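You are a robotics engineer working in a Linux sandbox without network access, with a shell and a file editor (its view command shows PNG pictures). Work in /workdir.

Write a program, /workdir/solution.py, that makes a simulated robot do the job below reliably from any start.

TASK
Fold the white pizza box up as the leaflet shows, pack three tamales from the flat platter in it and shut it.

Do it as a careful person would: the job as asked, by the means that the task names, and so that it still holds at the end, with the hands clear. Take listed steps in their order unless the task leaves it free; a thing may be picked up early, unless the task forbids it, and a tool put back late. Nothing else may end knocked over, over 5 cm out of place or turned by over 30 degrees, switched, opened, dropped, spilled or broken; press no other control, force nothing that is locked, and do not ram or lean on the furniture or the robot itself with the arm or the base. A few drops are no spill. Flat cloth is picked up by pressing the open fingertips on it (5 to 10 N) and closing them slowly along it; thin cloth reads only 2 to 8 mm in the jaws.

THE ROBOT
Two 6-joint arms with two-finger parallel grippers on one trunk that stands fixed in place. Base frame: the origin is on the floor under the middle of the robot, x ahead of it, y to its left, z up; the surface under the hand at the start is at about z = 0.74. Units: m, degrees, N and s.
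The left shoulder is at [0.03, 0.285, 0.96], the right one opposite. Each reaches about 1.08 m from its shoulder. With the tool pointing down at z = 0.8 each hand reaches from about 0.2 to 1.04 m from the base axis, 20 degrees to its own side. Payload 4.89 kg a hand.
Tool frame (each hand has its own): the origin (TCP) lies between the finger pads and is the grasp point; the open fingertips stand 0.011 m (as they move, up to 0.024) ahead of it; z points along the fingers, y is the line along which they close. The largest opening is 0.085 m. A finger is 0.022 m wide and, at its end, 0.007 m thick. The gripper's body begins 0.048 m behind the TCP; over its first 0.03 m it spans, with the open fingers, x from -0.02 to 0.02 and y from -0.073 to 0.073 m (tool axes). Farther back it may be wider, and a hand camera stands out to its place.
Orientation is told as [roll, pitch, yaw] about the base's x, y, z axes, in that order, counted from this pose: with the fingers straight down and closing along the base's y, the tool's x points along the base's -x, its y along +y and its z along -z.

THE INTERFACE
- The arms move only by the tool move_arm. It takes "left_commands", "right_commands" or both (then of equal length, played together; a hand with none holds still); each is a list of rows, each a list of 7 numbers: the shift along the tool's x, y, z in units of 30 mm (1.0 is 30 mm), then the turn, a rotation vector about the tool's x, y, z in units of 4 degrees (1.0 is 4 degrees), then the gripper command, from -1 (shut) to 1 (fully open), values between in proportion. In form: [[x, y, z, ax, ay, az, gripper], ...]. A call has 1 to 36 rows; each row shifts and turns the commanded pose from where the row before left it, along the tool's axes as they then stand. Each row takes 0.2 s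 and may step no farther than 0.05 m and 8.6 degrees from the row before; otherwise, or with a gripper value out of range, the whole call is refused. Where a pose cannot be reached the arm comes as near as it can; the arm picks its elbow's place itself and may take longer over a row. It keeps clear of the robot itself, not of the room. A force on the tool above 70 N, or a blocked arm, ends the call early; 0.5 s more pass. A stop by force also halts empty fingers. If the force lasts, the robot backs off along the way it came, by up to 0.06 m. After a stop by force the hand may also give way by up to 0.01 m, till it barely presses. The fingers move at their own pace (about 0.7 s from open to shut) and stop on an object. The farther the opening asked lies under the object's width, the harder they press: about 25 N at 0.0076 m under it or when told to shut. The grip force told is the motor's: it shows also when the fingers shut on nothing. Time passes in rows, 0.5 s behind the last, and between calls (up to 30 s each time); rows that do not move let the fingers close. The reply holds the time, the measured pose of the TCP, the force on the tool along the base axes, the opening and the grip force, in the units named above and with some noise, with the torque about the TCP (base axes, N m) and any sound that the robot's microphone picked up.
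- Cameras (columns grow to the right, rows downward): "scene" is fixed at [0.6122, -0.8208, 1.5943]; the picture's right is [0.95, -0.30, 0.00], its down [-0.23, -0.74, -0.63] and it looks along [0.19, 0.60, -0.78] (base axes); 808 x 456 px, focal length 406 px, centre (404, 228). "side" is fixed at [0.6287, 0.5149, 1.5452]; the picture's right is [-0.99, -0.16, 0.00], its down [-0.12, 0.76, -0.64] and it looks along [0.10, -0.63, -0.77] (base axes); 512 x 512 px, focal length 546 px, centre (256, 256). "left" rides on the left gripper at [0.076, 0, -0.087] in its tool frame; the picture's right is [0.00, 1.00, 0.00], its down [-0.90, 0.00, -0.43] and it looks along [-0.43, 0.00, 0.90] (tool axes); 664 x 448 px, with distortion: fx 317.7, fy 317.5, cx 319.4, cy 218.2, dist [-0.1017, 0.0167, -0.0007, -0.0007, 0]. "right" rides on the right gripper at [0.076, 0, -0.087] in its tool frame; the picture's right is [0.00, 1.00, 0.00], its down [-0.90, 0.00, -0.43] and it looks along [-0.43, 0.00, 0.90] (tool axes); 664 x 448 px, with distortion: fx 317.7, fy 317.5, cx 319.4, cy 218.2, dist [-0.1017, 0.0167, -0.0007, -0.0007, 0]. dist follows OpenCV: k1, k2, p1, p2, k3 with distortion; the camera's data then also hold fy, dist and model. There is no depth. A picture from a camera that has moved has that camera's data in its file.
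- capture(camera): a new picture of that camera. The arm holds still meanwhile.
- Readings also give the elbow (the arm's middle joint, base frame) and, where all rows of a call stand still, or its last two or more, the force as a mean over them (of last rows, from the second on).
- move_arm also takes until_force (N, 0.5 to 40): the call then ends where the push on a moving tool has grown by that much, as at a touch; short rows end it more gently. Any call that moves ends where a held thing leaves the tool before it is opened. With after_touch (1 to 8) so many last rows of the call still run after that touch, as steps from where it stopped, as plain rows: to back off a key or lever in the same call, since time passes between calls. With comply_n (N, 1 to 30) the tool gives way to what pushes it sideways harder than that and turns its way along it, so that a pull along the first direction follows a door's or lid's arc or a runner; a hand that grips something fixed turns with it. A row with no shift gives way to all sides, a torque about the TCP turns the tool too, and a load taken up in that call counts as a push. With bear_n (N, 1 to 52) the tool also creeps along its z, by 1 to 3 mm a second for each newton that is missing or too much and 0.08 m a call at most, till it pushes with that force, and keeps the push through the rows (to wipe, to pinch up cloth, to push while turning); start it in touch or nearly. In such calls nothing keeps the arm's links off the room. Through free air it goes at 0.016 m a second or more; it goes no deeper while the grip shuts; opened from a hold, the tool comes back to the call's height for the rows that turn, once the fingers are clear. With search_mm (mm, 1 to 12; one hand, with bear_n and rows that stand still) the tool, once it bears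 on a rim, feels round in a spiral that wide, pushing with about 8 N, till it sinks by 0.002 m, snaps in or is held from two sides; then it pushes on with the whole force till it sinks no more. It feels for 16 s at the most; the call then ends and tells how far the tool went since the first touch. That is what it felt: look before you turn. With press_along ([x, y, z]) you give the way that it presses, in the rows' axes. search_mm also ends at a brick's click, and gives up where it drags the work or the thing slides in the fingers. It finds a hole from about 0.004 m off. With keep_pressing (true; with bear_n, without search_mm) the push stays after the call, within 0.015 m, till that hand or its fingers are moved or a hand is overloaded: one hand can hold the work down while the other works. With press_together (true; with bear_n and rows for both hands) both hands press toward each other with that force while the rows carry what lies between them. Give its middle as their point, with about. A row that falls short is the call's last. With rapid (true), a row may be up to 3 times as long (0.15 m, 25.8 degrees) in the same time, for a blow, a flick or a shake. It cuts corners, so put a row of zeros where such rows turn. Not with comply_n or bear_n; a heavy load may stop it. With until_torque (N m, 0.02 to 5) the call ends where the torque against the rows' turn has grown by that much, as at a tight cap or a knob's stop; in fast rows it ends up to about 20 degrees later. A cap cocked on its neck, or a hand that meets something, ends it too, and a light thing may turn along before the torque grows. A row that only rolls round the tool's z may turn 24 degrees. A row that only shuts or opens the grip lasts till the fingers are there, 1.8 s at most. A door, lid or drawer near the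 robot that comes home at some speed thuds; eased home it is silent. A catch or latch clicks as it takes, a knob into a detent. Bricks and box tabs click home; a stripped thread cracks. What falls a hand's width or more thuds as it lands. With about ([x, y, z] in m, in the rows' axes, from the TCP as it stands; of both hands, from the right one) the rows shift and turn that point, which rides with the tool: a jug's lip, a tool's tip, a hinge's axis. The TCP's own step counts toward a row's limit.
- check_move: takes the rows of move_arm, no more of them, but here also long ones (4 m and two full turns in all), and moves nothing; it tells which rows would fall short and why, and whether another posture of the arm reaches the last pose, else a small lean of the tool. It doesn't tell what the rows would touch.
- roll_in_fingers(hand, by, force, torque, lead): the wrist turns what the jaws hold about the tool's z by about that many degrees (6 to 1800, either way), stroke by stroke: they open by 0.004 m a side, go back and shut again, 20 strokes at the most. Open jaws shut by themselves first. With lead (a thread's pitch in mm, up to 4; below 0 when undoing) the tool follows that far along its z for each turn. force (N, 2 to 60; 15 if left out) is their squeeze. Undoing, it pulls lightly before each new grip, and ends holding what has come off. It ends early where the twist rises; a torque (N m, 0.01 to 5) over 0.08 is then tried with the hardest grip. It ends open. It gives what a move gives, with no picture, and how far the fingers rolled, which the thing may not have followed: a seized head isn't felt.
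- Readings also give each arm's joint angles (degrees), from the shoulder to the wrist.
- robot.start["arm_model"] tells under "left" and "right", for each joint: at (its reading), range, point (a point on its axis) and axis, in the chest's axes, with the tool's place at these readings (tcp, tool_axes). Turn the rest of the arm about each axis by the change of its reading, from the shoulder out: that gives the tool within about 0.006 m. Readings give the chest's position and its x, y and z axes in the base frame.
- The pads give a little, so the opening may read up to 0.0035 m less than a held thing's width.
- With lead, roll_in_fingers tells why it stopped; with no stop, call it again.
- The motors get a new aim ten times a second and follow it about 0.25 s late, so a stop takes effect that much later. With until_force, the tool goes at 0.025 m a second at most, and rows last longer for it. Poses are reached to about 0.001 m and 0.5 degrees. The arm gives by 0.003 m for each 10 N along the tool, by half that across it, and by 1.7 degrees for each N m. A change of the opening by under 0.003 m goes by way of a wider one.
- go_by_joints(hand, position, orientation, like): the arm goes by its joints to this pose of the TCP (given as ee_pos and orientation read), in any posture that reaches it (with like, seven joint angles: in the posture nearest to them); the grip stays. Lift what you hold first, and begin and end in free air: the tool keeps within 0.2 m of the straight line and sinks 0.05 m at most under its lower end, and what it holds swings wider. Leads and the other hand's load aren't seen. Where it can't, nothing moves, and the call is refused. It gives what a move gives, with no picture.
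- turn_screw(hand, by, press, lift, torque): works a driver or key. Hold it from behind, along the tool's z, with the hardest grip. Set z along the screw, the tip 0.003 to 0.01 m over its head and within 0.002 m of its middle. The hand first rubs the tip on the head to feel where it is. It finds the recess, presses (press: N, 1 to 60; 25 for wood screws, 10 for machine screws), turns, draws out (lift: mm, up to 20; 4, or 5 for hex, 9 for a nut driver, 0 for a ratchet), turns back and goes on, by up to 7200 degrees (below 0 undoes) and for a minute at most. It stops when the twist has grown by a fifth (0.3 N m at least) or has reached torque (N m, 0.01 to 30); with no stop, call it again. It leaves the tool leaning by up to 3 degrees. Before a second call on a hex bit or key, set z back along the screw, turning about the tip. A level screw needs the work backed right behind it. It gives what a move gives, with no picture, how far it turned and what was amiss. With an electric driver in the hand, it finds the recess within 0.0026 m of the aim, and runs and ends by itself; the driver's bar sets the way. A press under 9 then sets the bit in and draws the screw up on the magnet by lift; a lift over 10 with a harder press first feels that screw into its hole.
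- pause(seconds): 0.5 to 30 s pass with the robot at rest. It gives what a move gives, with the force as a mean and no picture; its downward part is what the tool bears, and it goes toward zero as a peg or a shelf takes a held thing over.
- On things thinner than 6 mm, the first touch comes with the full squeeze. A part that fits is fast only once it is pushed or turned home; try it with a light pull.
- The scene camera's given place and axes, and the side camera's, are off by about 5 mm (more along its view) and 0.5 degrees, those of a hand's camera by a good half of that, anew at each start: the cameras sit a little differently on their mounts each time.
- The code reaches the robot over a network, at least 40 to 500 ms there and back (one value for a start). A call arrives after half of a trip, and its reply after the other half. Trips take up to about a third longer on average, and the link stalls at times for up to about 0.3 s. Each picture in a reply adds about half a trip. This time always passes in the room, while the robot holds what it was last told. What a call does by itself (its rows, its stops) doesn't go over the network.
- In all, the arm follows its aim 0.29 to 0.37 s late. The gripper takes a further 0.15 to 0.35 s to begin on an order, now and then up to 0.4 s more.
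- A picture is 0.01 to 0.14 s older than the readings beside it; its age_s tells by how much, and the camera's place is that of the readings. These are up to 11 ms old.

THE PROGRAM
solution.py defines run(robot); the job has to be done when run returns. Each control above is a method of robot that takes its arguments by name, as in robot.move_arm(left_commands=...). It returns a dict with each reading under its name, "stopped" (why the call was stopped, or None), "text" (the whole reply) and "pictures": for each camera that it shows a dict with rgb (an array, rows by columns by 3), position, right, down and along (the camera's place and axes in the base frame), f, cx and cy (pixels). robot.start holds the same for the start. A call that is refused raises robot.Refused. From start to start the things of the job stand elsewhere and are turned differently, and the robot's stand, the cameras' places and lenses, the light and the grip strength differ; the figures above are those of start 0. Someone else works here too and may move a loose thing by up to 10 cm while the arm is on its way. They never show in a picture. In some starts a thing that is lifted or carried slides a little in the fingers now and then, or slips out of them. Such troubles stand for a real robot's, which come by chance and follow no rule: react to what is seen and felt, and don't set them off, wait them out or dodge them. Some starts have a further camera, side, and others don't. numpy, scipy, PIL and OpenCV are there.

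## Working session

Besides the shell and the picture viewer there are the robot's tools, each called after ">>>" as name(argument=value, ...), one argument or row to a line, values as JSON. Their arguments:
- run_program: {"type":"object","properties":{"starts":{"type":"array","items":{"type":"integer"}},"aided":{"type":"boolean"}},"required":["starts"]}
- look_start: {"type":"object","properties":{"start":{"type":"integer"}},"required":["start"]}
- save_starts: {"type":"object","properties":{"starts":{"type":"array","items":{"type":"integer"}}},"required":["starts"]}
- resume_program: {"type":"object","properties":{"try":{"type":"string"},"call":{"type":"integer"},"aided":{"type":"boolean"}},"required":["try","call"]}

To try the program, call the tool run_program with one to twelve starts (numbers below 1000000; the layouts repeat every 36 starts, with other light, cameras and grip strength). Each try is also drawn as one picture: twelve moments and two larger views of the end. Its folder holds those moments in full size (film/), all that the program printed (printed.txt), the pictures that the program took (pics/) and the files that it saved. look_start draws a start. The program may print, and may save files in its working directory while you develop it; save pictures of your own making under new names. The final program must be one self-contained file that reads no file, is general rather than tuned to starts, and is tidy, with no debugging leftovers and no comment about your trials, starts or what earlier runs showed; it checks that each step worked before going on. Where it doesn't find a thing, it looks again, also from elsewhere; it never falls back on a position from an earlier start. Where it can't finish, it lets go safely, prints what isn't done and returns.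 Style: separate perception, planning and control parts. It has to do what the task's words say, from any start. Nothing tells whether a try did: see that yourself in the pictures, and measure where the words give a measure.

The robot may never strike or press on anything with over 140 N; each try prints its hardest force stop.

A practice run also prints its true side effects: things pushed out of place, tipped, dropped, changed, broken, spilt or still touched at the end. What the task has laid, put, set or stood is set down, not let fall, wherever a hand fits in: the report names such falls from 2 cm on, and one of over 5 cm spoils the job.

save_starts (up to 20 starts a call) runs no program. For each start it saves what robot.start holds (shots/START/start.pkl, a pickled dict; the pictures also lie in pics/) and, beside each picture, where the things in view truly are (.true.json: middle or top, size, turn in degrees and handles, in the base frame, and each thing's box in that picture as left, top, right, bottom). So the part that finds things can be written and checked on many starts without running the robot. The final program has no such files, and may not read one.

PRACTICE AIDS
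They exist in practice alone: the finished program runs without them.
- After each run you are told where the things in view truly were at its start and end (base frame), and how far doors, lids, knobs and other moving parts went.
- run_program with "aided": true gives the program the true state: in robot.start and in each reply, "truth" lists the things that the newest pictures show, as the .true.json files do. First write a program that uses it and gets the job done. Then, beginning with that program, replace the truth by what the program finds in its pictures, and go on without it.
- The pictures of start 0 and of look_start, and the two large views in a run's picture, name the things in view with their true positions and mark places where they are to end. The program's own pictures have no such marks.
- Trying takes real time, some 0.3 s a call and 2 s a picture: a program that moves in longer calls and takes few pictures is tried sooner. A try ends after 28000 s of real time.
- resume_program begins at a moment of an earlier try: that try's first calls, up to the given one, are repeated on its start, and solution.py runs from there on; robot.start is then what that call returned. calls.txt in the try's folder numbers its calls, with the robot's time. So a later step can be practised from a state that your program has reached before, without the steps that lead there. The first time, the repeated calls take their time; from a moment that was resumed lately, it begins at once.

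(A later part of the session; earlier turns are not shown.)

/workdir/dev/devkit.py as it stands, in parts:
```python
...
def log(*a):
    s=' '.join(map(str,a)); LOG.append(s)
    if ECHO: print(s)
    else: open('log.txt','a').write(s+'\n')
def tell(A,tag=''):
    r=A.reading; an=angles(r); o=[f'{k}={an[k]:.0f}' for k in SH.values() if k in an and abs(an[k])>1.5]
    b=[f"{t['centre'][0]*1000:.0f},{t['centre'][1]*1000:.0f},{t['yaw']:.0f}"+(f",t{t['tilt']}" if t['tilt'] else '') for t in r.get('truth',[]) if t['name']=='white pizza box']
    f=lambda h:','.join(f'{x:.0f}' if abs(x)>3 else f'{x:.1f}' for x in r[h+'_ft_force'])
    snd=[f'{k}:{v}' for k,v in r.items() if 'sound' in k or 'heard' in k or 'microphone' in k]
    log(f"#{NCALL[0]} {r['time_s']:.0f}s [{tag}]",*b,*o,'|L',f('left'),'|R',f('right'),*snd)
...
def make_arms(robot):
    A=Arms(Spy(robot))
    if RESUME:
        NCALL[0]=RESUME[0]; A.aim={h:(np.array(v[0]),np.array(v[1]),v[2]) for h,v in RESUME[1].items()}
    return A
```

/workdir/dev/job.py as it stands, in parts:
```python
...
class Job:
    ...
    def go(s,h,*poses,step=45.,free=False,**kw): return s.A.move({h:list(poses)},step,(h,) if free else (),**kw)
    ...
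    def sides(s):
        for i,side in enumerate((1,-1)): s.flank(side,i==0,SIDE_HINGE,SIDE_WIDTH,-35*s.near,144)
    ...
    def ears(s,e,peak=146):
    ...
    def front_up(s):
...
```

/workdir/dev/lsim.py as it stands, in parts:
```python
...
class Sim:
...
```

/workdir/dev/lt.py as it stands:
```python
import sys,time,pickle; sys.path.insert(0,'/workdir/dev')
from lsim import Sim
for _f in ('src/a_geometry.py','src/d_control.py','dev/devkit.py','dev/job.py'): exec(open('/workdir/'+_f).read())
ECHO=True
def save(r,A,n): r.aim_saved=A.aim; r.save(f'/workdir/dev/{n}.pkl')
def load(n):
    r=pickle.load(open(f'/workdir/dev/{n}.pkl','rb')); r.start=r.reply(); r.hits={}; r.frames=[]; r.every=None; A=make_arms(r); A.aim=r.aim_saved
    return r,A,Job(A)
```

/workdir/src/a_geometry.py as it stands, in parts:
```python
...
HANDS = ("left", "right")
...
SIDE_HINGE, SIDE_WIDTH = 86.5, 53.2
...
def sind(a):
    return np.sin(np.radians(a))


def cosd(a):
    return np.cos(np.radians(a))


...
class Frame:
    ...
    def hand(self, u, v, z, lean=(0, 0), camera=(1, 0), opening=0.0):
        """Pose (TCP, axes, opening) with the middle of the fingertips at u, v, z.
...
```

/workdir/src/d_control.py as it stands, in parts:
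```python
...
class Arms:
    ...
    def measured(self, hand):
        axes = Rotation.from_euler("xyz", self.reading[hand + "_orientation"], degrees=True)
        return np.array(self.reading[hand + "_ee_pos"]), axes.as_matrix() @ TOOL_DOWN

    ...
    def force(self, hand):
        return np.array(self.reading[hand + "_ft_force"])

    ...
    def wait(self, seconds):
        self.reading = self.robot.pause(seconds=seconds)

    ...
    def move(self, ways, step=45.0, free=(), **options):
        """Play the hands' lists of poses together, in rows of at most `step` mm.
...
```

```bash
cd /workdir && cat dev/devkit.py dev/job.py dev/e7.py mk.py
```

```text
SH={'right side':'RS','left side':'LS','right front ear':'RF','left front ear':'LF','right back ear':'RB','left back ear':'LB','front wall':'FW','wall top':'WT','inner wall':'IW','back wall':'BW','lid':'LID','right lid wing':'RW','left lid wing':'LW','lid flap':'FL'}
PIV={'right side':(86.5,0),'left side':(-86.5,0),'front wall':(0,-91.6),'back wall':(0,91.6)}
LOG=[]; NCALL=[0]; STATES={}; ECHO=False
def truebox(r):
    T={t['name'][16:]:t for t in r['truth'] if t['name'].startswith('white pizza box')}
    a=[(0,0)];b=[T['']['centre'][:2]]
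    for n,uv in PIV.items():
        if n in T: a.append(uv); b.append(T[n]['pivot'][:2])
    a=np.array(a)/1000; b=np.array(b); y0=np.radians(T['']['yaw'])
    H=(a-a.mean(0)).T@(b-b.mean(0))+0.01*np.array([[np.cos(y0),np.sin(y0)],[0,0]])
    y=np.arctan2(H[0,1]-H[1,0],H[0,0]+H[1,1]); R=np.array([[np.cos(y),-np.sin(y)],[np.sin(y),np.cos(y)]])
    return Frame([*(b.mean(0)-R@a.mean(0)),0.74],np.degrees(y))
def angles(r): return {SH[t['name'][16:]]:t['now'] for t in r.get('truth',[]) if t['name'][16:] in SH}
def log(*a):
    s=' '.join(map(str,a)); LOG.append(s)
    if ECHO: print(s)
    else: open('log.txt','a').write(s+'\n')
def tell(A,tag=''):
    r=A.reading; an=angles(r); o=[f'{k}={an[k]:.0f}' for k in SH.values() if k in an and abs(an[k])>1.5]
    b=[f"{t['centre'][0]*1000:.0f},{t['centre'][1]*1000:.0f},{t['yaw']:.0f}"+(f",t{t['tilt']}" if t['tilt'] else '') for t in r.get('truth',[]) if t['name']=='white pizza box']
    f=lambda h:','.join(f'{x:.0f}' if abs(x)>3 else f'{x:.1f}' for x in r[h+'_ft_force'])
    snd=[f'{k}:{v}' for k,v in r.items() if 'sound' in k or 'heard' in k or 'microphone' in k]
    log(f"#{NCALL[0]} {r['time_s']:.0f}s [{tag}]",*b,*o,'|L',f('left'),'|R',f('right'),*snd)
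class Spy:
    def __init__(s,r): s._r=r; s.start=r.start; s.Refused=r.Refused
    def __getattr__(s,k):
        def f(**kw):
            r=getattr(s._r,k)(**kw); NCALL[0]+=1
            ex={a:b for a,b in r.items() if isinstance(b,(str,list)) and b and not a.startswith(('left_','right_','chest','text','truth','left joints','right joints'))}
            if ex: log(f'#{NCALL[0]}',ex)
            return r
        return f
_move=Arms.move; _adopt=Arms.adopt; RESID=[]
def _m(s,*a,**k):
    try: return _move(s,*a,**k)
    finally:
        STATES[NCALL[0]]={h:(v[0].tolist(),v[1].tolist(),float(v[2])) for h,v in s.aim.items()}
        if not ECHO: open('states.txt','a').write(repr((NCALL[0],STATES[NCALL[0]]))+'\n')
def _a(s,h):
    p,R=s.measured(h)
    if not ECHO: open('resid.txt','a').write(f"{NCALL[0]} {h} {np.round((p-s.aim[h][0])*1000,1)} {np.round(Rotation.from_matrix(R@s.aim[h][1].T).as_rotvec(degrees=True),2)}\n")
    _adopt(s,h)
Arms.move=_m; Arms.adopt=_a
RESUME=None
def make_arms(robot):
    A=Arms(Spy(robot))
    if RESUME:
        NCALL[0]=RESUME[0]; A.aim={h:(np.array(v[0]),np.array(v[1]),v[2]) for h,v in RESUME[1].items()}
    return A

STIFF=1.65
def slack(h,pose):
    p,R=pose[:2]
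    sg=1 if h=='left' else -1; W=p-R[:,2]*0.242-np.array([0.06,0.42*sg,0.96]); r=np.hypot(W[0],W[1])
    a=np.arctan2(W[1],W[0])+sg*np.arcsin(0.1333/r); n=np.array([-np.sin(a),np.cos(a),0]); d=np.array([np.cos(a),np.sin(a),0])
    x=np.cross(n,R[:,2]); x/=np.linalg.norm(x); x*=np.sign(x@d); P=W-0.0997*x
    return 1000*(0.8172-np.hypot(P@d,P[2]))
def reach_lean(B,h,make,lean=(0,0)):
    to=B.local([0.06,0.42 if h=='left' else -0.42,0.74])[:2]; to=unit(to-B.local(make(lean)[0][0])[:2])
    for extra in range(0,31,3):
        l=np.array(lean)+to*extra
        if min(slack(h,p) for p in make(l))>10: return l
    raise Trouble('reach')
def low(B,u,v,z,lean,camera,opening=0.):
    """pose whose lowest fingertip corner is at height z"""
    R=B.hand(u,v,z,lean,camera)[1]
    return B.hand(u,v,z+11*abs(R[2,0])+(7+opening/2)*abs(R[2,1]),lean,camera,opening)
class Job:
    def __init__(s,A): s.A=A; s.see()
    def see(s):
        s.B=truebox(s.A.reading); s.near=1 if s.B.axes[0,0]<0 else -1; return s.B
    def at_end(s,e): return 'right' if e*s.near>0 else 'left'
    def go(s,h,*poses,step=45.,free=False,**kw): return s.A.move({h:list(poses)},step,(h,) if free else (),**kw)
    def holder(s,h,v,lean,u=0):
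        B=s.B; e=np.sign(lean); l=reach_lean(B,h,lambda l:[low(B,u,v,z,l,(0,e)) for z in(80,-20)],(0,lean))
        return lambda z=None,force=0,du=0: low(B,u+du,v,CARD-force/STIFF if z is None else z,l,(0,e))
    def drag(s,c,yaw):
        A=s.A; B=s.see(); dy=wrap(yaw-B.yaw); m=s.near
        P=lambda B,z:{'left':low(B,0,-110*m,z,(10*m,-20*m),(m,0)),'right':low(B,0,110*m,z,(0,5*m),(m,0))}
        seq=lambda *Ps:{h:[p[h] for p in Ps] for h in HANDS}
        A.move(seq(P(B,70),P(B,15)),free=HANDS); A.move(seq(P(B,-3.5)),8); tell(A,'press')
        n=int(max(np.linalg.norm(np.array(c)-B.origin[:2])/0.012,abs(dy)/3))+1
        Bs=[Frame(B.origin+(np.array([*c,0.74])-B.origin)*t,B.yaw+dy*t) for t in np.linspace(0,1,n+1)[1:]]
        A.move(seq(*[P(b,-3.5) for b in Bs+Bs[-1:]])); tell(A,'dragged')
        A.move(seq(P(Bs[-1],10),P(Bs[-1],80)),free=HANDS); tell(A,'up')
    def flank(s,side,first,hinge,width,vh,over,hold=5):
        A=s.A; B=s.see(); m=s.near; tip=min(32,width-15); rr=tip+2
        P=lambda u,z,dv=35: B.hand(side*(hinge+u+11),vh+m*dv,z,camera=(m,0))
        H=s.holder('left',vh,-28*m)
        if first: A.move({'left':[H(80),H(12)],'right':[P(width+7,80),P(width+7,12)]},free=HANDS)
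        else: s.go('right',P(width+7,80),P(width+7,12),free=True)
        A.move({'left':[H(2),H(force=33)] if first else [H(force=33)],'right':[P(width+3.3,-0.2)]},{'left':8,'right':4}); tell(A,'down')
        r=width-7.5
        A.move({'left':[H(force=33,du=4*side)],'right':[P(r,0)]+[P(r*cosd(a),.5+r*sind(a)) for a in range(7,57,7)]},{'left':2,'right':7}); tell(A,'lift')
        A.move({'left':[H(force=20)],'right':[P(width-12,width-7,50),P(width+10,28,70),P(width+6,3,70)]},{'left':4,'right':25},free=('right',)); tell(A,'rel')
        B=s.see()
        arc=lambda b:P(rr*cosd(b)+1.5*sind(b),1.5+rr*sind(b)-1.5*cosd(b),70)
        s.go('right',*[P(width*cosd(a)+1.5*sind(a),np.clip(width*sind(a)-15,3,tip),70) for a in range(20,91,10)],*[arc(b) for b in np.linspace(90,over,6)[1:]])
        A.wait(hold); tell(A,'held')
        s.go('right',arc(120),arc(100),P(24,40,70),P(34,80,70),free=True); tell(A,'rel')
        if not first: s.go('left',H(8),H(80),free=True)
    def sides(s):
        for i,side in enumerate((1,-1)): s.flank(side,i==0,SIDE_HINGE,SIDE_WIDTH,-35*s.near,144)
    def wings(s,over=144):
        for i,side in enumerate((1,-1)): s.flank(side,i==0,WING_HINGE,WING_WIDTH,238-35*s.near,over)
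    def ear_path(s,side,e,peak,lean):
        out=[]; hu=86.5+35/np.tan(np.radians(78))
        for phi in list(np.arange(0,peak-8,20))+[peak]:
            n=np.array([cosd(phi),sind(phi)]); t=np.array([-sind(phi),cosd(phi)])
            c=np.array([hu,88.1])+t*42+n*(1.5+11*abs(n[0])+9*abs(n[1])+(22 if phi==0 else 0))
            out.append((side*c[0],e*c[1]))
        f=lambda c,z:s.B.hand(*(c-np.tan(np.radians(lean))*12),z,lean,(s.near,0))
        return [f(out[0],80),f(out[0],22)]+[f(c,22) for c in out]+[f(out[-1],80)]
    def ears(s,e,peak=146):
        A=s.A; B=s.see(); push,hold=s.at_end(e),s.at_end(-e); H=s.holder(hold,-15*e,-24*e)
        for side in (1,-1):
            ws=s.ear_path(side,e,peak,reach_lean(B,push,lambda l:s.ear_path(side,e,peak,np.array(l))))
            if side==1:
                A.move({hold:[H(80)],push:ws[:1]},free=HANDS); s.go(hold,H(10),H(force=14),step=25)
            s.go(push,*ws[:-1],*ws[-2:-1]*5,step=30); tell(A,'ear')
            s.go(push,ws[-1],free=True); tell(A,'rel')
        s.go(hold,H(8),H(80),free=True)
    def front_up(s):
        A=s.A; B=s.see(); L=FRONT_LENGTH; push,hold=s.at_end(-1),s.at_end(1); H=s.holder(hold,15,24)
        P=lambda d,z: B.hand(0,-(91.6+d+11),z,camera=(0,-1))
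        A.move({push:[P(L+7,80),P(L+7,12)],hold:[H(80),H(12)]},free=HANDS)
        A.move({push:[P(L+3,-.2)],hold:[H(2),H(force=28)]},{push:4,hold:8}); tell(A,'down')
        r=L-6
        s.go(push,P(r,0),*[P(r*cosd(a),.5+r*sind(a)) for a in (3,6,10,15,20,26,32,38,44,50,56,62)],step=12); tell(A,'lift')
        s.go(push,P(L-25,L*0.8),P(L+12,60),step=30,free=True); tell(A,'rel')
def run(robot):
    A=make_arms(robot); J=Job(A)
    J.drag((0.675,-0.205),180); J.sides(); J.ears(1); J.ears(-1); J.front_up()
    B=J.see(); L=111; w=45; back=w/2+7
    def F(v,z,a,side,w=w): return B.hand(0,v-side*cosd(a),z-side*sind(a),(0,-a),(1,0),w)
    J.go('left',F(-91.6-L-8,60,0,back),F(-91.6-L-6,12,0,back),free=True)
    J.go('left',*[F(-91.6-L*cosd(a)-2,L*sind(a)-15,0,back) for a in range(16,91,8)],F(-93,100,0,back),step=30); tell(A,'up')
    for v,z in ((-83,100),(-73,98),(-63,94),(-54,88),(-47,79),(-43,68),(-43,58)):
        J.go('left',F(v,z,min(30,(v+93)*0.7),back),step=30); tell(A,f'roll{v},{z}')
    robot.capture(camera='scene'); robot.capture(camera='side'); robot.capture(camera='left'); robot.capture(camera='right')
#!/usr/bin/env python3
"""mk.py [try:call] files... -> solution.py"""
import sys,glob,py_compile
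a=sys.argv[1:]; res=''
if ':' in a[0]:
    t,c=a.pop(0).split(':'); S={}
    for l in open(f'/workdir/runs/{t}/states.txt'): k,v=eval(l); S[k]=v
    k=max(k for k in S if k<=int(c)); res=f'\nRESUME={(int(c),S[k])!r}\n'
open('/workdir/solution.py','w').write(''.join(open(f).read() for f in a)+res); py_compile.compile('/workdir/solution.py',doraise=True)
```

```bash
cd /workdir && ls runs runs/014_start0 runs/014_start0/pics runs/014_start0/film; cat runs/014_start0/log.txt; cat runs/014_start0/resid.txt; ls pics
```

```text
runs:
003_start0
004_start0
005_start0
006_start0
007_start0
008_start0
009_start0
010_start0
011_start0
012_start0
013_start1
013_start10
013_start11
013_start2
013_start29
013_start3
013_start4
013_start5
013_start6
013_start7
013_start8
013_start9
014_start0

runs/014_start0:
calls.txt
film
film.png
log.txt
pics
printed.txt
resid.txt
solution.py
states.txt

runs/014_start0/film:
00_0s.png
01_15s.png
02_23s.png
03_34s.png
04_48s.png
05_59s.png
06_66s.png
07_79s.png
08_92s.png
09_102s.png
10_108s.png
11_112s.png

runs/014_start0/pics:
000_left.json
000_left.png
000_right.json
000_right.png
000_scene.json
000_scene.png
000_side.json
000_side.png
064_scene.json
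064_scene.png
065_side.json
065_side.png
066_left.json
066_left.png
067_right.json
067_right.png
#2 5s [press] 751,-257,-171 |L 2.0,-3,6 |R 0.2,0.2,10
#3 7s [dragged] 695,-218,-176 |L 1.9,-1.4,9 |R 4,-3.0,12
#4 9s [up] 694,-217,-176 |L -0.3,-0.4,-0.6 |R 0.9,0.3,-0.6
#6 15s [down] 694,-217,-176 |L -10,4,32 |R 0.6,0.6,-0.4
#7 17s [lift] 695,-218,-176 RS=55 |L 4,2.6,28 |R -11,-5,8
#8 19s [rel] 695,-218,-176 RS=24 |L -1.8,3,17 |R 0.3,-0.1,-0.2
#10 28s [held] 697,-218,-175 RS=136 RF=-4 RB=-4 |L 1.5,0.8,17 |R -4,0.4,7
#11 30s [rel] 697,-218,-175 RS=79 |L 0.3,3,17 |R 0.1,0.0,0.4
#13 34s [down] 697,-218,-175 RS=79 |L -11,7,33 |R -0.7,0.3,-0.1
#14 37s [lift] 698,-219,-175 RS=79 LS=55 |L -15,5,34 |R 10,1.0,8
#15 39s [rel] 698,-219,-175 RS=79 LS=24 |L -0.3,0.1,16 |R -0.3,0.2,0.4
#17 48s [held] 697,-219,-176 RS=79 LS=136 LF=-2 LB=-2 |L -0.8,-0.6,18 |R 2.9,0.6,6
#18 50s [rel] 697,-219,-176 RS=79 LS=79 |L -1.1,-0.8,16 |R -0.4,-0.2,0.9
#22 59s [ear] 697,-218,-176 RS=75 LS=79 RB=150 |L -0.6,0.4,12 |R 0.9,0.0,0.1
#23 61s [rel] 697,-218,-176 RS=71 LS=79 RB=80 |L -0.7,1.6,13 |R 0.3,-0.5,-0.4
#24 66s [ear] 698,-218,-176 RS=71 LS=76 RB=80 LB=147 |L -0.2,1.5,12 |R -0.5,0.1,1.0
#25 67s [rel] 698,-218,-176 RS=71 LS=71 RB=80 LB=78 |L -1.6,0.4,12 |R 0.0,-0.6,0.0
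#29 79s [ear] 698,-218,-176 RS=77 LS=71 RF=146 RB=80 LB=78 |L 0.0,0.2,1.0 |R -6,1.2,21
#30 80s [rel] 698,-218,-176 RS=71 LS=71 RF=77 RB=80 LB=78 |L -0.4,-1.2,0.9 |R -6,0.5,20
#31 85s [ear] 698,-218,-176 RS=71 LS=76 RF=77 LF=146 RB=80 LB=78 |L -1.0,-0.2,0.3 |R -5,0.8,20
#32 87s [rel] 698,-218,-176 RS=71 LS=71 RF=77 LF=78 RB=80 LB=78 |L -0.3,0.3,0.1 |R -5,-0.2,20
#35 94s [down] 698,-218,-176 RS=71 LS=71 RF=77 LF=78 RB=80 LB=78 |L -1.0,1.3,3 |R -12,-2.0,37
#36 97s [lift] 699,-219,-175 RS=71 LS=71 RF=77 LF=78 RB=80 LB=78 FW=45 WT=23 IW=13 |L 1.4,2.6,2.4 |R -9,-1.7,37
#37 99s [rel] 699,-219,-175 RS=71 LS=71 RF=77 LF=78 RB=80 LB=78 FW=16 WT=7 |L -0.1,-0.2,-0.2 |R -8,-0.4,38
#39 105s [up] 699,-219,-175 RS=71 LS=71 RF=87 LF=87 RB=80 LB=78 FW=84 WT=15 IW=6 |L 0.3,1.3,0.2 |R -8,-1.1,38
#40 106s [roll-83,100] 699,-219,-175 RS=71 LS=71 RF=91 LF=91 RB=80 LB=78 FW=89 WT=14 IW=5 |L -0.9,1.3,-0.8 |R -8,-1.9,37
#41 107s [roll-73,98] 699,-219,-175 RS=71 LS=71 RF=98 LF=98 RB=80 LB=78 FW=93 WT=15 IW=6 |L -0.5,1.9,0.6 |R -8,-2.2,38
#42 108s [roll-63,94] 699,-219,-175 RS=71 LS=71 RF=106 LF=106 RB=80 LB=78 FW=96 WT=19 IW=9 |L -0.4,1.2,1.5 |R -7,-1.6,38
#43 109s [roll-54,88] 699,-219,-175 RS=70 LS=70 RF=111 LF=111 RB=80 LB=78 FW=97 WT=25 IW=12 |L 0.8,1.7,2.2 |R -8,-1.2,37
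#44 110s [roll-47,79] 699,-219,-175 RS=70 LS=70 RF=115 LF=115 RB=80 LB=78 FW=97 WT=38 IW=14 |L 1.6,0.7,4 |R -7,-1.2,37
#45 111s [roll-43,68] 699,-219,-175 RS=73 LS=73 RF=123 LF=123 RB=80 LB=78 FW=98 WT=48 IW=14 |L -2.4,0.3,8 |R -7,-0.7,36
#46 112s [roll-43,58] 699,-219,-175 RS=74 LS=74 RF=126 LF=126 RB=80 LB=78 FW=98 WT=47 IW=21 |L -1.7,-0.9,17 |R -6,-1.3,36
1 left [ 1.2 -1.6  0.6] [-0.06  0.02  0.04]
1 right [ 0.8 -0.3 -2.4] [-0.08 -0.11  0.09]
4 left [-1.8  2.1 -1.5] [ 0.04  0.14 -0.24]
4 right [-1.6 -2.1  1.4] [0.2 0.2 0.1]
5 left [ 1.2  2.5 -1.2] [ 0.02 -0.26  0.51]
5 right [ 3.   2.6 -0.9] [-0.19 -0.11 -0.33]
8 right [-1.3 -0.3 -0. ] [ 0.11 -0.09  0.27]
11 right [ 2.  -3.1  0.3] [ 0.    0.   -0.28]
12 right [-3.7  3.9 -0. ] [-0.01  0.1  -0.16]
15 right [ 0.8 -1.6  1.1] [-0.01  0.1   0.34]
18 right [-0.1 -0.9  2.6] [-0.01  0.1  -0.02]
19 left [ 1.1 -4.1  1.8] [ 0.09  0.1  -0.31]
20 left [0.5 0.1 0.1] [-0.19 -0.11 -0.19]
20 right [ 1.2  2.5 -0.7] [ 0.01 -0.1  -0.03]
23 right [-1.2  0.1 -3.8] [ 0.01 -0.1  -0.03]
25 right [ 1.2  0.1 -1.6] [ 0.01 -0.1  -0.03]
26 left [-1.9  3.4  1.4] [0.09 0.1  0.23]
27 left [ 0.5 -3.  -2.1] [ 0.01 -0.1  -0.09]
27 right [-1.  -0.1  2.3] [-0.11  0.17 -0.1 ]
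30 left [-2.5  1.9  1.7] [-0.02  0.2  -0.09]
32 left [ 0.2 -1.1  0.8] [ 0.01 -0.1  -0.09]
33 right [ 0.3 -0.1  2.2] [ 0.   -0.   -0.09]
34 left [ 3.1  0.9 -1.8] [-0.2  -0.02  0.21]
34 right [-0.1  0.6 -2.7] [ 0.1   0.01 -0.09]
37 left [-2.  -1.6 -0.9] [ 0.19  0.11 -0.09]
38 left [0.4 2.  1.5] [ 0.12 -0.29  0.08]
a.png
all0.png
all1.png
all2.png
l002.png
l004.png
l007.png
l009.png
r.png
```

View /workdir/start0/pics/000_scene.png

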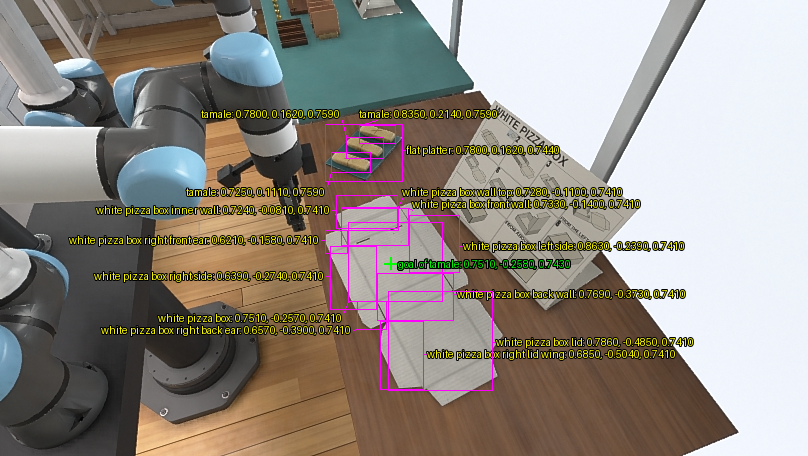

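```bash
cd /workdir && python3 -c "
import cv2,numpy as np
a=[cv2.imread(f'runs/014_start0/pics/{n}.png') for n in ('064_scene','065_side','066_left','067_right')]
s=cv2.resize(a[0][130:330,280:520],None,fx=2.24,fy=2.24,interpolation=cv2.INTER_CUBIC)[:448]
d=cv2.resize(a[1][80:304,120:400],None,fx=2,fy=2,interpolation=cv2.INTER_CUBIC)
top=np.hstack([s,d]); bot=np.hstack(a[2:])
W=max(top.shape[1],bot.shape[1]); pad=lambda x:np.pad(x,((0,0),(0,W-x.shape[1]),(0,0)))
cv2.imwrite('pics/a.png',np.vstack([pad(top),pad(bot)]))"
```

```text
(no output)
```

View /workdir/pics/a.png

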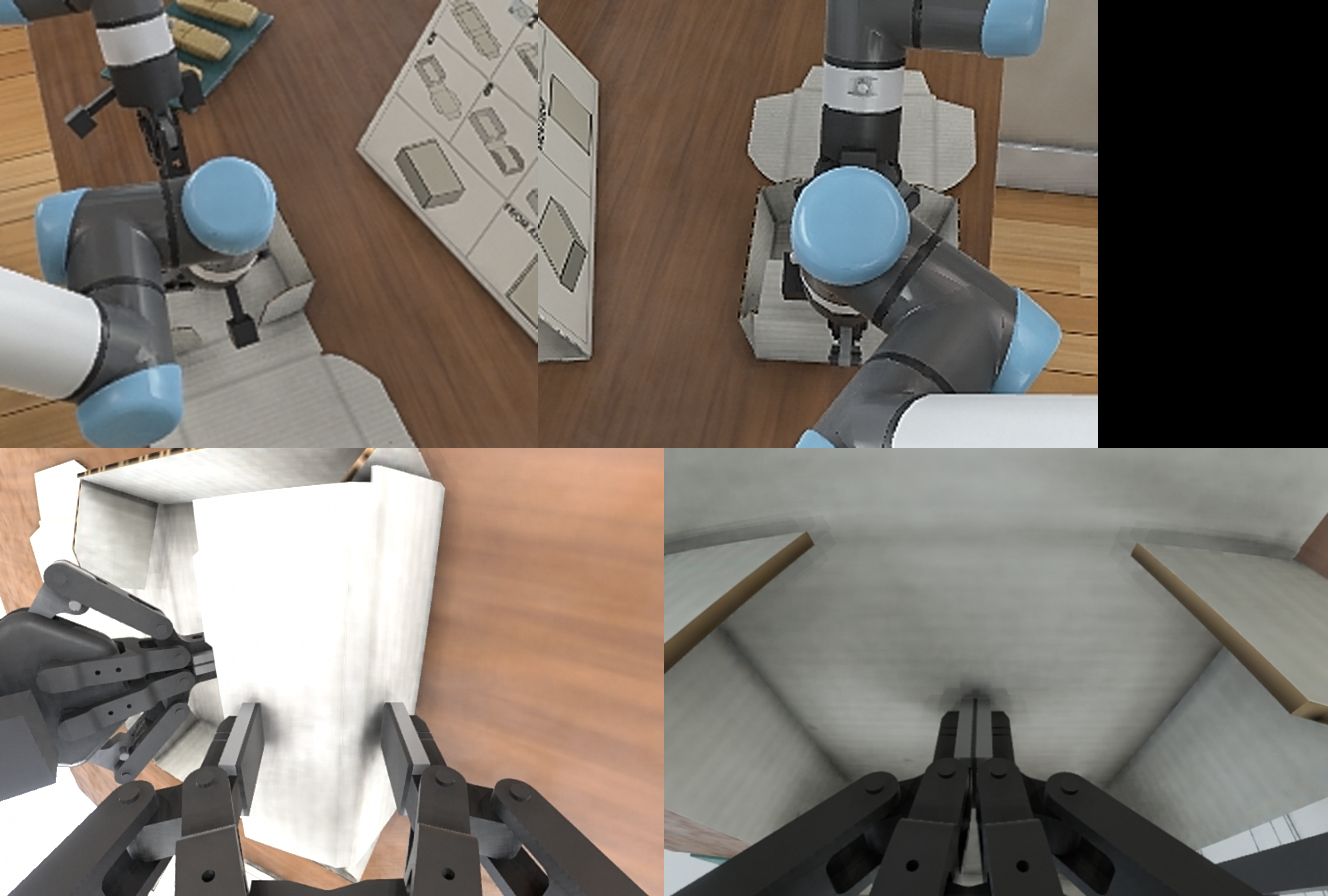

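```bash
cd /workdir && sed -i 's/def sides(s):/def sides(s,over=166):/; s/-35\*s.near,144)/-35*s.near,over)/; s/np.linspace(90,over,6)/np.linspace(90,over,8)/; s/s.go(.right.,arc(120),arc(100)/s.go("right",arc(140),arc(120),arc(100)/' dev/job.py && cat > dev/t3.py <<'E'
exec(open('/workdir/dev/lt.py').read())
r=Sim(c=(0.675,-0.205),yaw=180,edge=0.574,tam=[(0.725,0.211,40),(0.78,0.262,40),(0.835,0.314,40)][:0]); A=make_arms(r); J=Job(A)
J.sides(); print(r.hits); save(r,A,'s1'); J.ears(1); J.ears(-1); save(r,A,'s2'); J.front_up(); save(r,A,'s3'); print(r.hits)
E
time python3 dev/t3.py
```

```text
#2 5s [down] 675,-205,180 |L -0.0,0.1,33 |R 0.0,0.0,0.0
#3 8s [lift] 676,-205,-180 RS=57 |L 12,0.3,33 |R -10,-0.6,8
#4 10s [rel] 676,-205,-180 RS=25 |L 0.5,0.1,20 |R 0.0,0.0,0.0
#6 18s [held] 682,-204,-178 RS=128 RF=-8 RB=-8 |L 5,1.9,20 |R -19,-1.4,27
#7 20s [rel] 684,-204,-178 RS=77 |L 5,1.7,20 |R 0.0,0.0,0.0
#9 24s [down] 684,-204,-178 RS=76 |L -12,-0.7,33 |R 0.4,0.0,1.0
#10 27s [lift] 685,-204,-178 RS=75 LS=57 |L -19,-0.7,33 |R 13,-0.4,13
#11 28s [rel] 687,-204,-178 RS=75 LS=24 |L -1.2,-0.1,20 |R 0.0,0.0,0.0
#13 37s [held] 680,-204,-179 RS=74 LS=128 LF=-7 LB=-8 |L -5,1.2,20 |R 19,-0.3,27
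#14 39s [rel] 679,-204,-179 RS=74 LS=77 |L -5,1.2,20 |R 0.0,0.0,0.0
{}
#18 48s [ear] 679,-204,-179 RS=75 LS=75 RB=146 |L 0.0,-0.0,14 |R 0.4,-1.3,0.3
#19 49s [rel] 679,-204,-179 RS=70 LS=75 RB=82 |L 0.0,-0.0,14 |R 0.0,0.0,0.0
#20 54s [ear] 679,-204,-179 RS=72 LS=75 RB=81 LB=146 |L -0.0,0.0,14 |R -0.4,-1.3,0.3
#21 55s [rel] 679,-204,-179 RS=72 LS=70 RB=81 LB=82 |L -0.0,0.0,14 |R 0.0,0.0,0.0
#25 65s [ear] 679,-204,-179 RS=75 LS=73 RF=146 RB=81 LB=81 |L 0.4,1.3,0.3 |R 0.1,-0.0,14
#26 67s [rel] 679,-204,-179 RS=70 LS=73 RF=82 RB=81 LB=81 |L 0.0,0.0,0.0 |R 0.1,-0.0,14
#27 72s [ear] 679,-204,-179 RS=72 LS=75 RF=81 LF=146 RB=80 LB=81 |L -0.4,1.3,0.3 |R 0.0,-0.0,14
#28 73s [rel] 679,-204,-179 RS=72 LS=70 RF=81 LF=81 RB=80 LB=81 |L 0.0,0.0,0.0 |R 0.0,-0.0,14
#31 79s [down] 679,-204,-179 RS=73 LS=72 RF=81 LF=81 RB=80 LB=80 |L -0.0,0.4,1.1 |R 0.0,0.0,28
#32 82s [lift] 679,-206,-179 RS=73 LS=73 RF=81 LF=81 RB=80 LB=80 FW=46 WT=18 IW=12 |L -0.3,5,4 |R 0.0,-2.6,28
#33 84s [rel] 679,-206,-179 RS=74 LS=73 RF=81 LF=81 RB=80 LB=80 FW=17 WT=2 |L 0.0,0.0,0.0 |R 0.0,-2.5,28
{('right_backa', 'right back ear0'): np.float64(2.0), ('right_backa', 'left back ear0'): np.float64(2.3), ('left_backb', 'right front ear0'): np.float64(2.0), ('left_backb', 'left front ear0'): np.float64(2.8)}
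real	0m25.097s
user	0m24.711s
sys	0m0.287s
```

```bash
cd /workdir && cat > dev/e8.py <<'E'
def run(robot):
    A=make_arms(robot); J=Job(A); B=J.B; m=1; side=1; hinge=SIDE_HINGE; vh=-35; rr=34
    P=lambda u,z,dv=70: B.hand(side*(hinge+u+11),vh+m*dv,z,camera=(m,0))
    arc=lambda b:P(rr*cosd(b)+1.5*sind(b),1.5+rr*sind(b)-1.5*cosd(b),70)
    for b in (150,156,162,168,174,180):
        J.go('right',arc(b),arc(b)); tell(A,f'b{b}')
        if np.linalg.norm(A.force('right'))>30: break
    A.wait(3); tell(A,'held')
    J.go('right',arc(160),arc(140),arc(120),arc(100),P(24,40),P(34,80)); tell(A,'rel')
    for i in range(4):
        log(np.round((A.measured('right')[0]-A.aim['right'][0])*1000,1)); A.wait(0.5)
    tell(A)
    p,R,o=A.aim['right']
    for d in ((0.1,0,0),(0,-0.15,0.1),(0,0,0.02)):
        J.go('right',(p+d,R,o)); 
        for i in range(4):
            log(d,np.round((A.measured('right')[0]-A.aim['right'][0])*1000,1)); A.wait(0.5)
E
./mk.py 014_start0:10 src/a_geometry.py src/d_control.py dev/devkit.py dev/job.py dev/e8.py
```

```text
(no output)
```

>>> resume_program(
  try="014_start0",
  call=10,
  aided=true,
)

```text
start 0: the program ran to its end; ended at 64 s after 27 calls; force stops 0; side effects: tamale box is still touched; picture: runs/015_start0/film.png
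truly, at the start (base frame, m): white pizza box middle [0.751, -0.257, 0.741], turned -171.0 degrees; tamale middle [0.725, 0.111, 0.759], turned 137.0 degrees; white pizza box inside top [0.751, -0.258, 0.743], turned -171.0 degrees; tamale middle [0.835, 0.214, 0.759], turned 136.0 degrees; tamale middle [0.78, 0.162, 0.759], turned 131.0 degrees; white pizza box right side middle [0.639, -0.274, 0.741], turned to 0.0 degrees (shut 90.0, open 0.0); white pizza box right back ear middle [0.657, -0.39, 0.741], turned to 0.0 degrees (shut 90.0, open 0.0); white pizza box right front ear middle [0.621, -0.158, 0.741], turned to -0.0 degrees (shut 90.0, open 0.0); flat platter middle [0.78, 0.162, 0.744], turned 133.0 degrees; white pizza box back wall middle [0.769, -0.373, 0.741], turned to -0.0 degrees (shut 90.0, open 0.0); white pizza box front wall middle [0.733, -0.14, 0.741], turned to -0.0 degrees (shut 90.0, open 0.0); white pizza box right lid wing middle [0.685, -0.504, 0.741], turned to 0.0 degrees (shut 90.0, open 0.0); white pizza box wall top middle [0.728, -0.11, 0.741], turned to -0.0 degrees (shut 90.0, open 0.0); white pizza box inner wall middle [0.724, -0.081, 0.741], turned to -0.0 degrees (shut 90.0, open 0.0); white pizza box lid middle [0.786, -0.485, 0.741], turned to 0.0 degrees (shut 90.0, open 0.0); white pizza box left side middle [0.863, -0.239, 0.741], turned to 0.0 degrees (shut 90.0, open 0.0)
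truly, at the end (base frame, m): white pizza box middle [0.699, -0.219, 0.741], turned -174.0 degrees; tamale middle [0.725, 0.111, 0.759], turned 137.0 degrees; white pizza box inside top [0.699, -0.22, 0.743], turned -174.0 degrees; tamale middle [0.835, 0.214, 0.759], turned 136.0 degrees; tamale middle [0.78, 0.162, 0.759], turned 131.0 degrees; white pizza box front wall middle [0.688, -0.101, 0.742], turned to 0.0 degrees (shut 90.0, open 0.0); white pizza box right side middle [0.616, -0.227, 0.768], turned to 95.4 degrees (shut 90.0, open 0.0); white pizza box wall top middle [0.685, -0.071, 0.742], turned to 0.5 degrees (shut 90.0, open 0.0); white pizza box right front ear middle [0.585, -0.12, 0.77], turned to -43.4 degrees (shut 90.0, open 0.0); white pizza box left side middle [0.812, -0.207, 0.742], turned to 0.3 degrees (shut 90.0, open 0.0); white pizza box right back ear middle [0.607, -0.338, 0.77], turned to -43.4 degrees (shut 90.0, open 0.0); white pizza box inner wall middle [0.682, -0.042, 0.742], turned to 0.0 degrees (shut 90.0, open 0.0); white pizza box left front ear middle [0.8, -0.09, 0.742], turned to 0.1 degrees (shut 90.0, open 0.0); white pizza box back wall middle [0.711, -0.336, 0.742], turned to 0.1 degrees (shut 90.0, open 0.0); white pizza box left back ear middle [0.823, -0.324, 0.742], turned to 0.2 degrees (shut 90.0, open 0.0); white pizza box right lid wing middle [0.62, -0.462, 0.742], turned to 0.1 degrees (shut 90.0, open 0.0)
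truly, parts that move: white pizza box right side turns from 90 (shut) to 0 (open) degrees: 0 at the start, 0 to 161.4 on the way, 95.4 at the end; white pizza box right back ear turns from 90 (shut) to 0 (open) degrees: 0 at the start, -78.8 to 0.1 on the way, -43.4 at the end; white pizza box right front ear turns from 90 (shut) to 0 (open) degrees: -0 at the start, -78.8 to -0 on the way, -43.4 at the end; white pizza box back wall turns from 90 (shut) to 0 (open) degrees: -0 at the start, -0 to 0.1 on the way, 0.1 at the end; white pizza box front wall turns from 90 (shut) to 0 (open) degrees: -0 at the start, -0.1 to -0 on the way, 0 at the end; white pizza box right lid wing turns from 90 (shut) to 0 (open) degrees: 0 at the start, 0 to 0.1 on the way, 0.1 at the end; white pizza box wall top turns from 90 (shut) to 0 (open) degrees: -0 at the start, -0 to 0.5 on the way, 0.5 at the end; white pizza box inner wall turns from 90 (shut) to 0 (open) degrees: -0 at the start, -0 to -0 on the way, 0 at the end
```

```bash
cd /workdir && cat runs/015_start0/log.txt
```

```text
#11 29s [b150] 699,-218,-175 RS=142 RF=-14 RB=-14 |L 3,0.9,17 |R -11,2.1,8
#12 30s [b156] 699,-218,-175 RS=146 RF=-24 RB=-24 |L 4,0.6,15 |R -12,1.9,12
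#13 32s [b162] 699,-218,-175 RS=150 RF=-37 RB=-37 |L 5,-0.3,15 |R -12,-1.0,16
#14 33s [b168] 699,-218,-175 RS=159 RF=-69 RB=-69 |L 5,-0.3,15 |R -9,1.5,12
#15 34s [b174] 699,-218,-175 RS=160 RF=-76 RB=-76 |L 5,0.6,15 |R -10,0.5,17
#16 35s [b180] 699,-218,-174 RS=161 RF=-79 RB=-79 |L 6,0.2,16 |R -14,3,25
#17 38s [held] 700,-218,-174 RS=161 RF=-79 RB=-79 |L 5,0.2,15 |R -14,3,26
#18 40s [rel] 700,-218,-174 RS=95 RF=-43 RB=-43 |L 4,1.0,16 |R -0.1,-0.6,-0.1
[0.2 0.6 1. ]
[0.6 0.8 1.1]
[0.6 0.8 1.1]
[0.6 0.8 1.1]
#22 45s [] 700,-218,-174 RS=95 RF=-43 RB=-43 |L 5,0.8,17 |R -0.1,1.3,0.0
(0.1, 0, 0) [0.3 0.9 3. ]
(0.1, 0, 0) [0.2 0.9 3.1]
(0.1, 0, 0) [0.2 0.9 3.1]
(0.1, 0, 0) [0.2 0.9 3.1]
(0, -0.15, 0.1) [-2.5  3.3  2.4]
(0, -0.15, 0.1) [-1.8  3.5  2.3]
(0, -0.15, 0.1) [-1.8  3.5  2.4]
(0, -0.15, 0.1) [-1.7  3.5  2.4]
(0, 0, 0.02) [-1.6 -2.8  4.5]
(0, 0, 0.02) [-1.6 -2.8  4.5]
(0, 0, 0.02) [-1.6 -2.8  4.5]
(0, 0, 0.02) [-1.5 -2.8  4.5]
```

```bash
cd /workdir && cat > dev/e9.py <<'E'
def run(robot):
    A=make_arms(robot); h='right'; p0,R,o=A.aim[h]
    def go(d,step=45,still=0,tag=''):
        A.move({h:[(p0+np.array(d)/1000,R,o)]*(1+still)},step)
        p,Rm=A.measured(h)
        log(d,step,still,np.round((p-A.aim[h][0])*1000,1),np.round(Rotation.from_matrix(Rm@R.T).as_rotvec(degrees=True),2),A.reading['time_s'])
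    go((0,0,0))
    for step,still in ((45,0),(45,4),(10,0),(10,4)):
        go((0,100,0),step,still); go((0,0,0),step,still)
    for y in (1,2,3,4,3,2,1,0,-1,-2,0): go((0,y,0))
    for d in ((100,0,0),(200,0,0),(100,0,0),(100,0,-100),(100,0,-200),(100,0,-100),(0,0,0)): go(d,45,1)
    go((0,0,0),45,8); go((0,0,0),45,8)
E
./mk.py src/a_geometry.py src/d_control.py dev/devkit.py dev/job.py dev/e9.py
```

```text
(no output)
```

>>> run_program(
  starts=[0],
  aided=true,
)

```text
start 0: the program ran to its end; ended at 47 s after 29 calls; force stops 0; side effects: none; picture: runs/016_start0/film.png
truly, at the start (base frame, m): white pizza box middle [0.751, -0.257, 0.741], turned -171.0 degrees; tamale middle [0.725, 0.111, 0.759], turned 137.0 degrees; white pizza box inside top [0.751, -0.258, 0.743], turned -171.0 degrees; tamale middle [0.835, 0.214, 0.759], turned 136.0 degrees; tamale middle [0.78, 0.162, 0.759], turned 131.0 degrees; white pizza box right side middle [0.639, -0.274, 0.741], turned to 0.0 degrees (shut 90.0, open 0.0); white pizza box right back ear middle [0.657, -0.39, 0.741], turned to 0.0 degrees (shut 90.0, open 0.0); white pizza box right front ear middle [0.621, -0.158, 0.741], turned to -0.0 degrees (shut 90.0, open 0.0); flat platter middle [0.78, 0.162, 0.744], turned 133.0 degrees; white pizza box back wall middle [0.769, -0.373, 0.741], turned to -0.0 degrees (shut 90.0, open 0.0); white pizza box front wall middle [0.733, -0.14, 0.741], turned to -0.0 degrees (shut 90.0, open 0.0); white pizza box right lid wing middle [0.685, -0.504, 0.741], turned to 0.0 degrees (shut 90.0, open 0.0); white pizza box wall top middle [0.728, -0.11, 0.741], turned to -0.0 degrees (shut 90.0, open 0.0); white pizza box inner wall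 middle [0.724, -0.081, 0.741], turned to -0.0 degrees (shut 90.0, open 0.0); white pizza box lid middle [0.786, -0.485, 0.741], turned to 0.0 degrees (shut 90.0, open 0.0); white pizza box left side middle [0.863, -0.239, 0.741], turned to 0.0 degrees (shut 90.0, open 0.0)
truly, at the end (base frame, m): white pizza box middle [0.751, -0.257, 0.741], turned -171.0 degrees; tamale middle [0.725, 0.111, 0.759], turned 137.0 degrees; white pizza box inside top [0.751, -0.258, 0.743], turned -171.0 degrees; tamale middle [0.835, 0.214, 0.759], turned 136.0 degrees; tamale middle [0.78, 0.162, 0.759], turned 131.0 degrees; white pizza box right side middle [0.639, -0.274, 0.741], turned to 0.0 degrees (shut 90.0, open 0.0); white pizza box right back ear middle [0.657, -0.39, 0.741], turned to 0.0 degrees (shut 90.0, open 0.0); white pizza box right front ear middle [0.621, -0.158, 0.741], turned to -0.0 degrees (shut 90.0, open 0.0); flat platter middle [0.78, 0.162, 0.744], turned 133.0 degrees; white pizza box back wall middle [0.769, -0.373, 0.741], turned to -0.0 degrees (shut 90.0, open 0.0); white pizza box front wall middle [0.733, -0.14, 0.741], turned to -0.0 degrees (shut 90.0, open 0.0); white pizza box right lid wing middle [0.685, -0.504, 0.741], turned to 0.0 degrees (shut 90.0, open 0.0); white pizza box wall top middle [0.728, -0.11, 0.741], turned to -0.0 degrees (shut 90.0, open 0.0); white pizza box inner wall middle [0.724, -0.081, 0.741], turned to -0.0 degrees (shut 90.0, open 0.0); white pizza box lid middle [0.786, -0.485, 0.741], turned to 0.0 degrees (shut 90.0, open 0.0); white pizza box left side middle [0.863, -0.239, 0.741], turned to 0.0 degrees (shut 90.0, open 0.0)
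truly, parts that move: white pizza box right side turns from 90 (shut) to 0 (open) degrees: 0 at the start, 0 to 0 on the way, 0 at the end; white pizza box right back ear turns from 90 (shut) to 0 (open) degrees: 0 at the start, 0 to 0 on the way, 0 at the end; white pizza box right front ear turns from 90 (shut) to 0 (open) degrees: -0 at the start, -0 to -0 on the way, -0 at the end; white pizza box back wall turns from 90 (shut) to 0 (open) degrees: -0 at the start, -0 to -0 on the way, -0 at the end; white pizza box front wall turns from 90 (shut) to 0 (open) degrees: -0 at the start, -0 to -0 on the way, -0 at the end; white pizza box right lid wing turns from 90 (shut) to 0 (open) degrees: 0 at the start, 0 to 0 on the way, 0 at the end; white pizza box wall top turns from 90 (shut) to 0 (open) degrees: -0 at the start, -0 to -0 on the way, -0 at the end; white pizza box inner wall turns from 90 (shut) to 0 (open) degrees: -0 at the start, -0 to -0 on the way, -0 at the end
```

```bash
cd /workdir && cat runs/016_start0/log.txt
```

```text
(0, 0, 0) 45 0 [0.  0.1 0. ] [0. 0. 0.] 1.5
(0, 100, 0) 45 0 [-0.8 -0.2  0. ] [-0.2  0.   0. ] 2.9
(0, 0, 0) 45 0 [-1.6  1.5  1.5] [0.2 0.  0. ] 4.2
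(0, 100, 0) 45 4 [-2.2  1.5  0.7] [0. 0. 0.] 6.2
(0, 0, 0) 45 4 [-2.1 -0.3  3.2] [0. 0. 0.] 8.3
(0, 100, 0) 10 0 [ 0.6  1.2 -1.6] [-0.1  0.   0. ] 11.1
(0, 0, 0) 10 0 [ 1.1 -1.7  0. ] [0.1 0.  0. ] 13.8
(0, 100, 0) 10 4 [0.8 0.4 0.5] [0. 0. 0.] 17.3
(0, 0, 0) 10 4 [-0.6 -1.1 -0.7] [0. 0. 0.] 20.8
(0, 1, 0) 45 0 [-0.2 -2.1  0.3] [0. 0. 0.] 21.7
(0, 2, 0) 45 0 [-0.9 -0.7  0.4] [0. 0. 0.] 22.6
(0, 3, 0) 45 0 [ 0.   0.1 -0.3] [0. 0. 0.] 23.5
(0, 4, 0) 45 0 [ 0.1  0.1 -0.6] [0. 0. 0.] 24.4
(0, 3, 0) 45 0 [-0.3  0.2 -0.3] [0. 0. 0.] 25.3
(0, 2, 0) 45 0 [-0.3  0.2 -0.1] [0. 0. 0.] 26.2
(0, 1, 0) 45 0 [ 0.1 -0.8 -0.4] [0. 0. 0.] 27.1
(0, 0, 0) 45 0 [ 0.1  0.2 -0.4] [0. 0. 0.] 28.0
(0, -1, 0) 45 0 [-0.3  0.  -0.3] [0. 0. 0.] 28.9
(0, -2, 0) 45 0 [ 0.4 -0.2 -0.4] [0. 0. 0.] 29.8
(0, 0, 0) 45 0 [ 1.3 -0.3 -1.3] [0. 0. 0.] 30.7
(100, 0, 0) 45 1 [ 2.3  1.8 -0.8] [0.  0.1 0. ] 32.2
(200, 0, 0) 45 1 [-0.9  2.2 -3. ] [0.  0.1 0. ] 33.7
(100, 0, 0) 45 1 [ 1.  -1.5 -2.3] [ 0.  -0.1  0. ] 35.3
(100, 0, -100) 45 1 [-1.5  1.2  0.7] [0. 0. 0.] 36.8
(100, 0, -200) 45 1 [-0.4  1.1  2.3] [0. 0. 0.] 38.3
(100, 0, -100) 45 1 [-1.4  1.5 -0.4] [0. 0. 0.] 39.8
(0, 0, 0) 45 1 [-0.8 -2.3  2.6] [ 0.  -0.1  0. ] 41.5
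(0, 0, 0) 45 8 [-0.6 -2.2  2.3] [0. 0. 0.] 44.0
(0, 0, 0) 45 8 [-0.6 -2.2  2.3] [0. 0. 0.] 46.5
```

```bash
cd /workdir && cat > dev/e9.py <<'E'
def run(robot):
    A=make_arms(robot); P0=dict(A.aim); k=0
    def go(ds):
        A.move({h:[(P0[h][0]+np.array(d)/1000,*P0[h][1:]) for d in ds] for h in HANDS})
        return np.concatenate([(A.measured(h)[0]-A.aim[h][0])*1000 for h in HANDS])
    for s in (0.02,0.3,1,3):
        for n in (1,4):
            E=[];E0=[]
            for rep in range(3):
                k+=1; x=40*(k%2)
                E0.append(go([(x,0,n*s)])); E.append(go([(x,0,i*s) for i in range(n-1,-1,-1)]))
            E=np.array(E);E0=np.array(E0); log(s,n,'before',E0.std().round(2),'after',np.sqrt((E**2).mean()).round(2),'corr',np.corrcoef(E.ravel(),E0.ravel())[0,1].round(2),'diff',(E-E0).std().round(2),E[0].round(1))
E
./mk.py src/a_geometry.py src/d_control.py dev/devkit.py dev/job.py dev/e9.py
```

```text
(no output)
```

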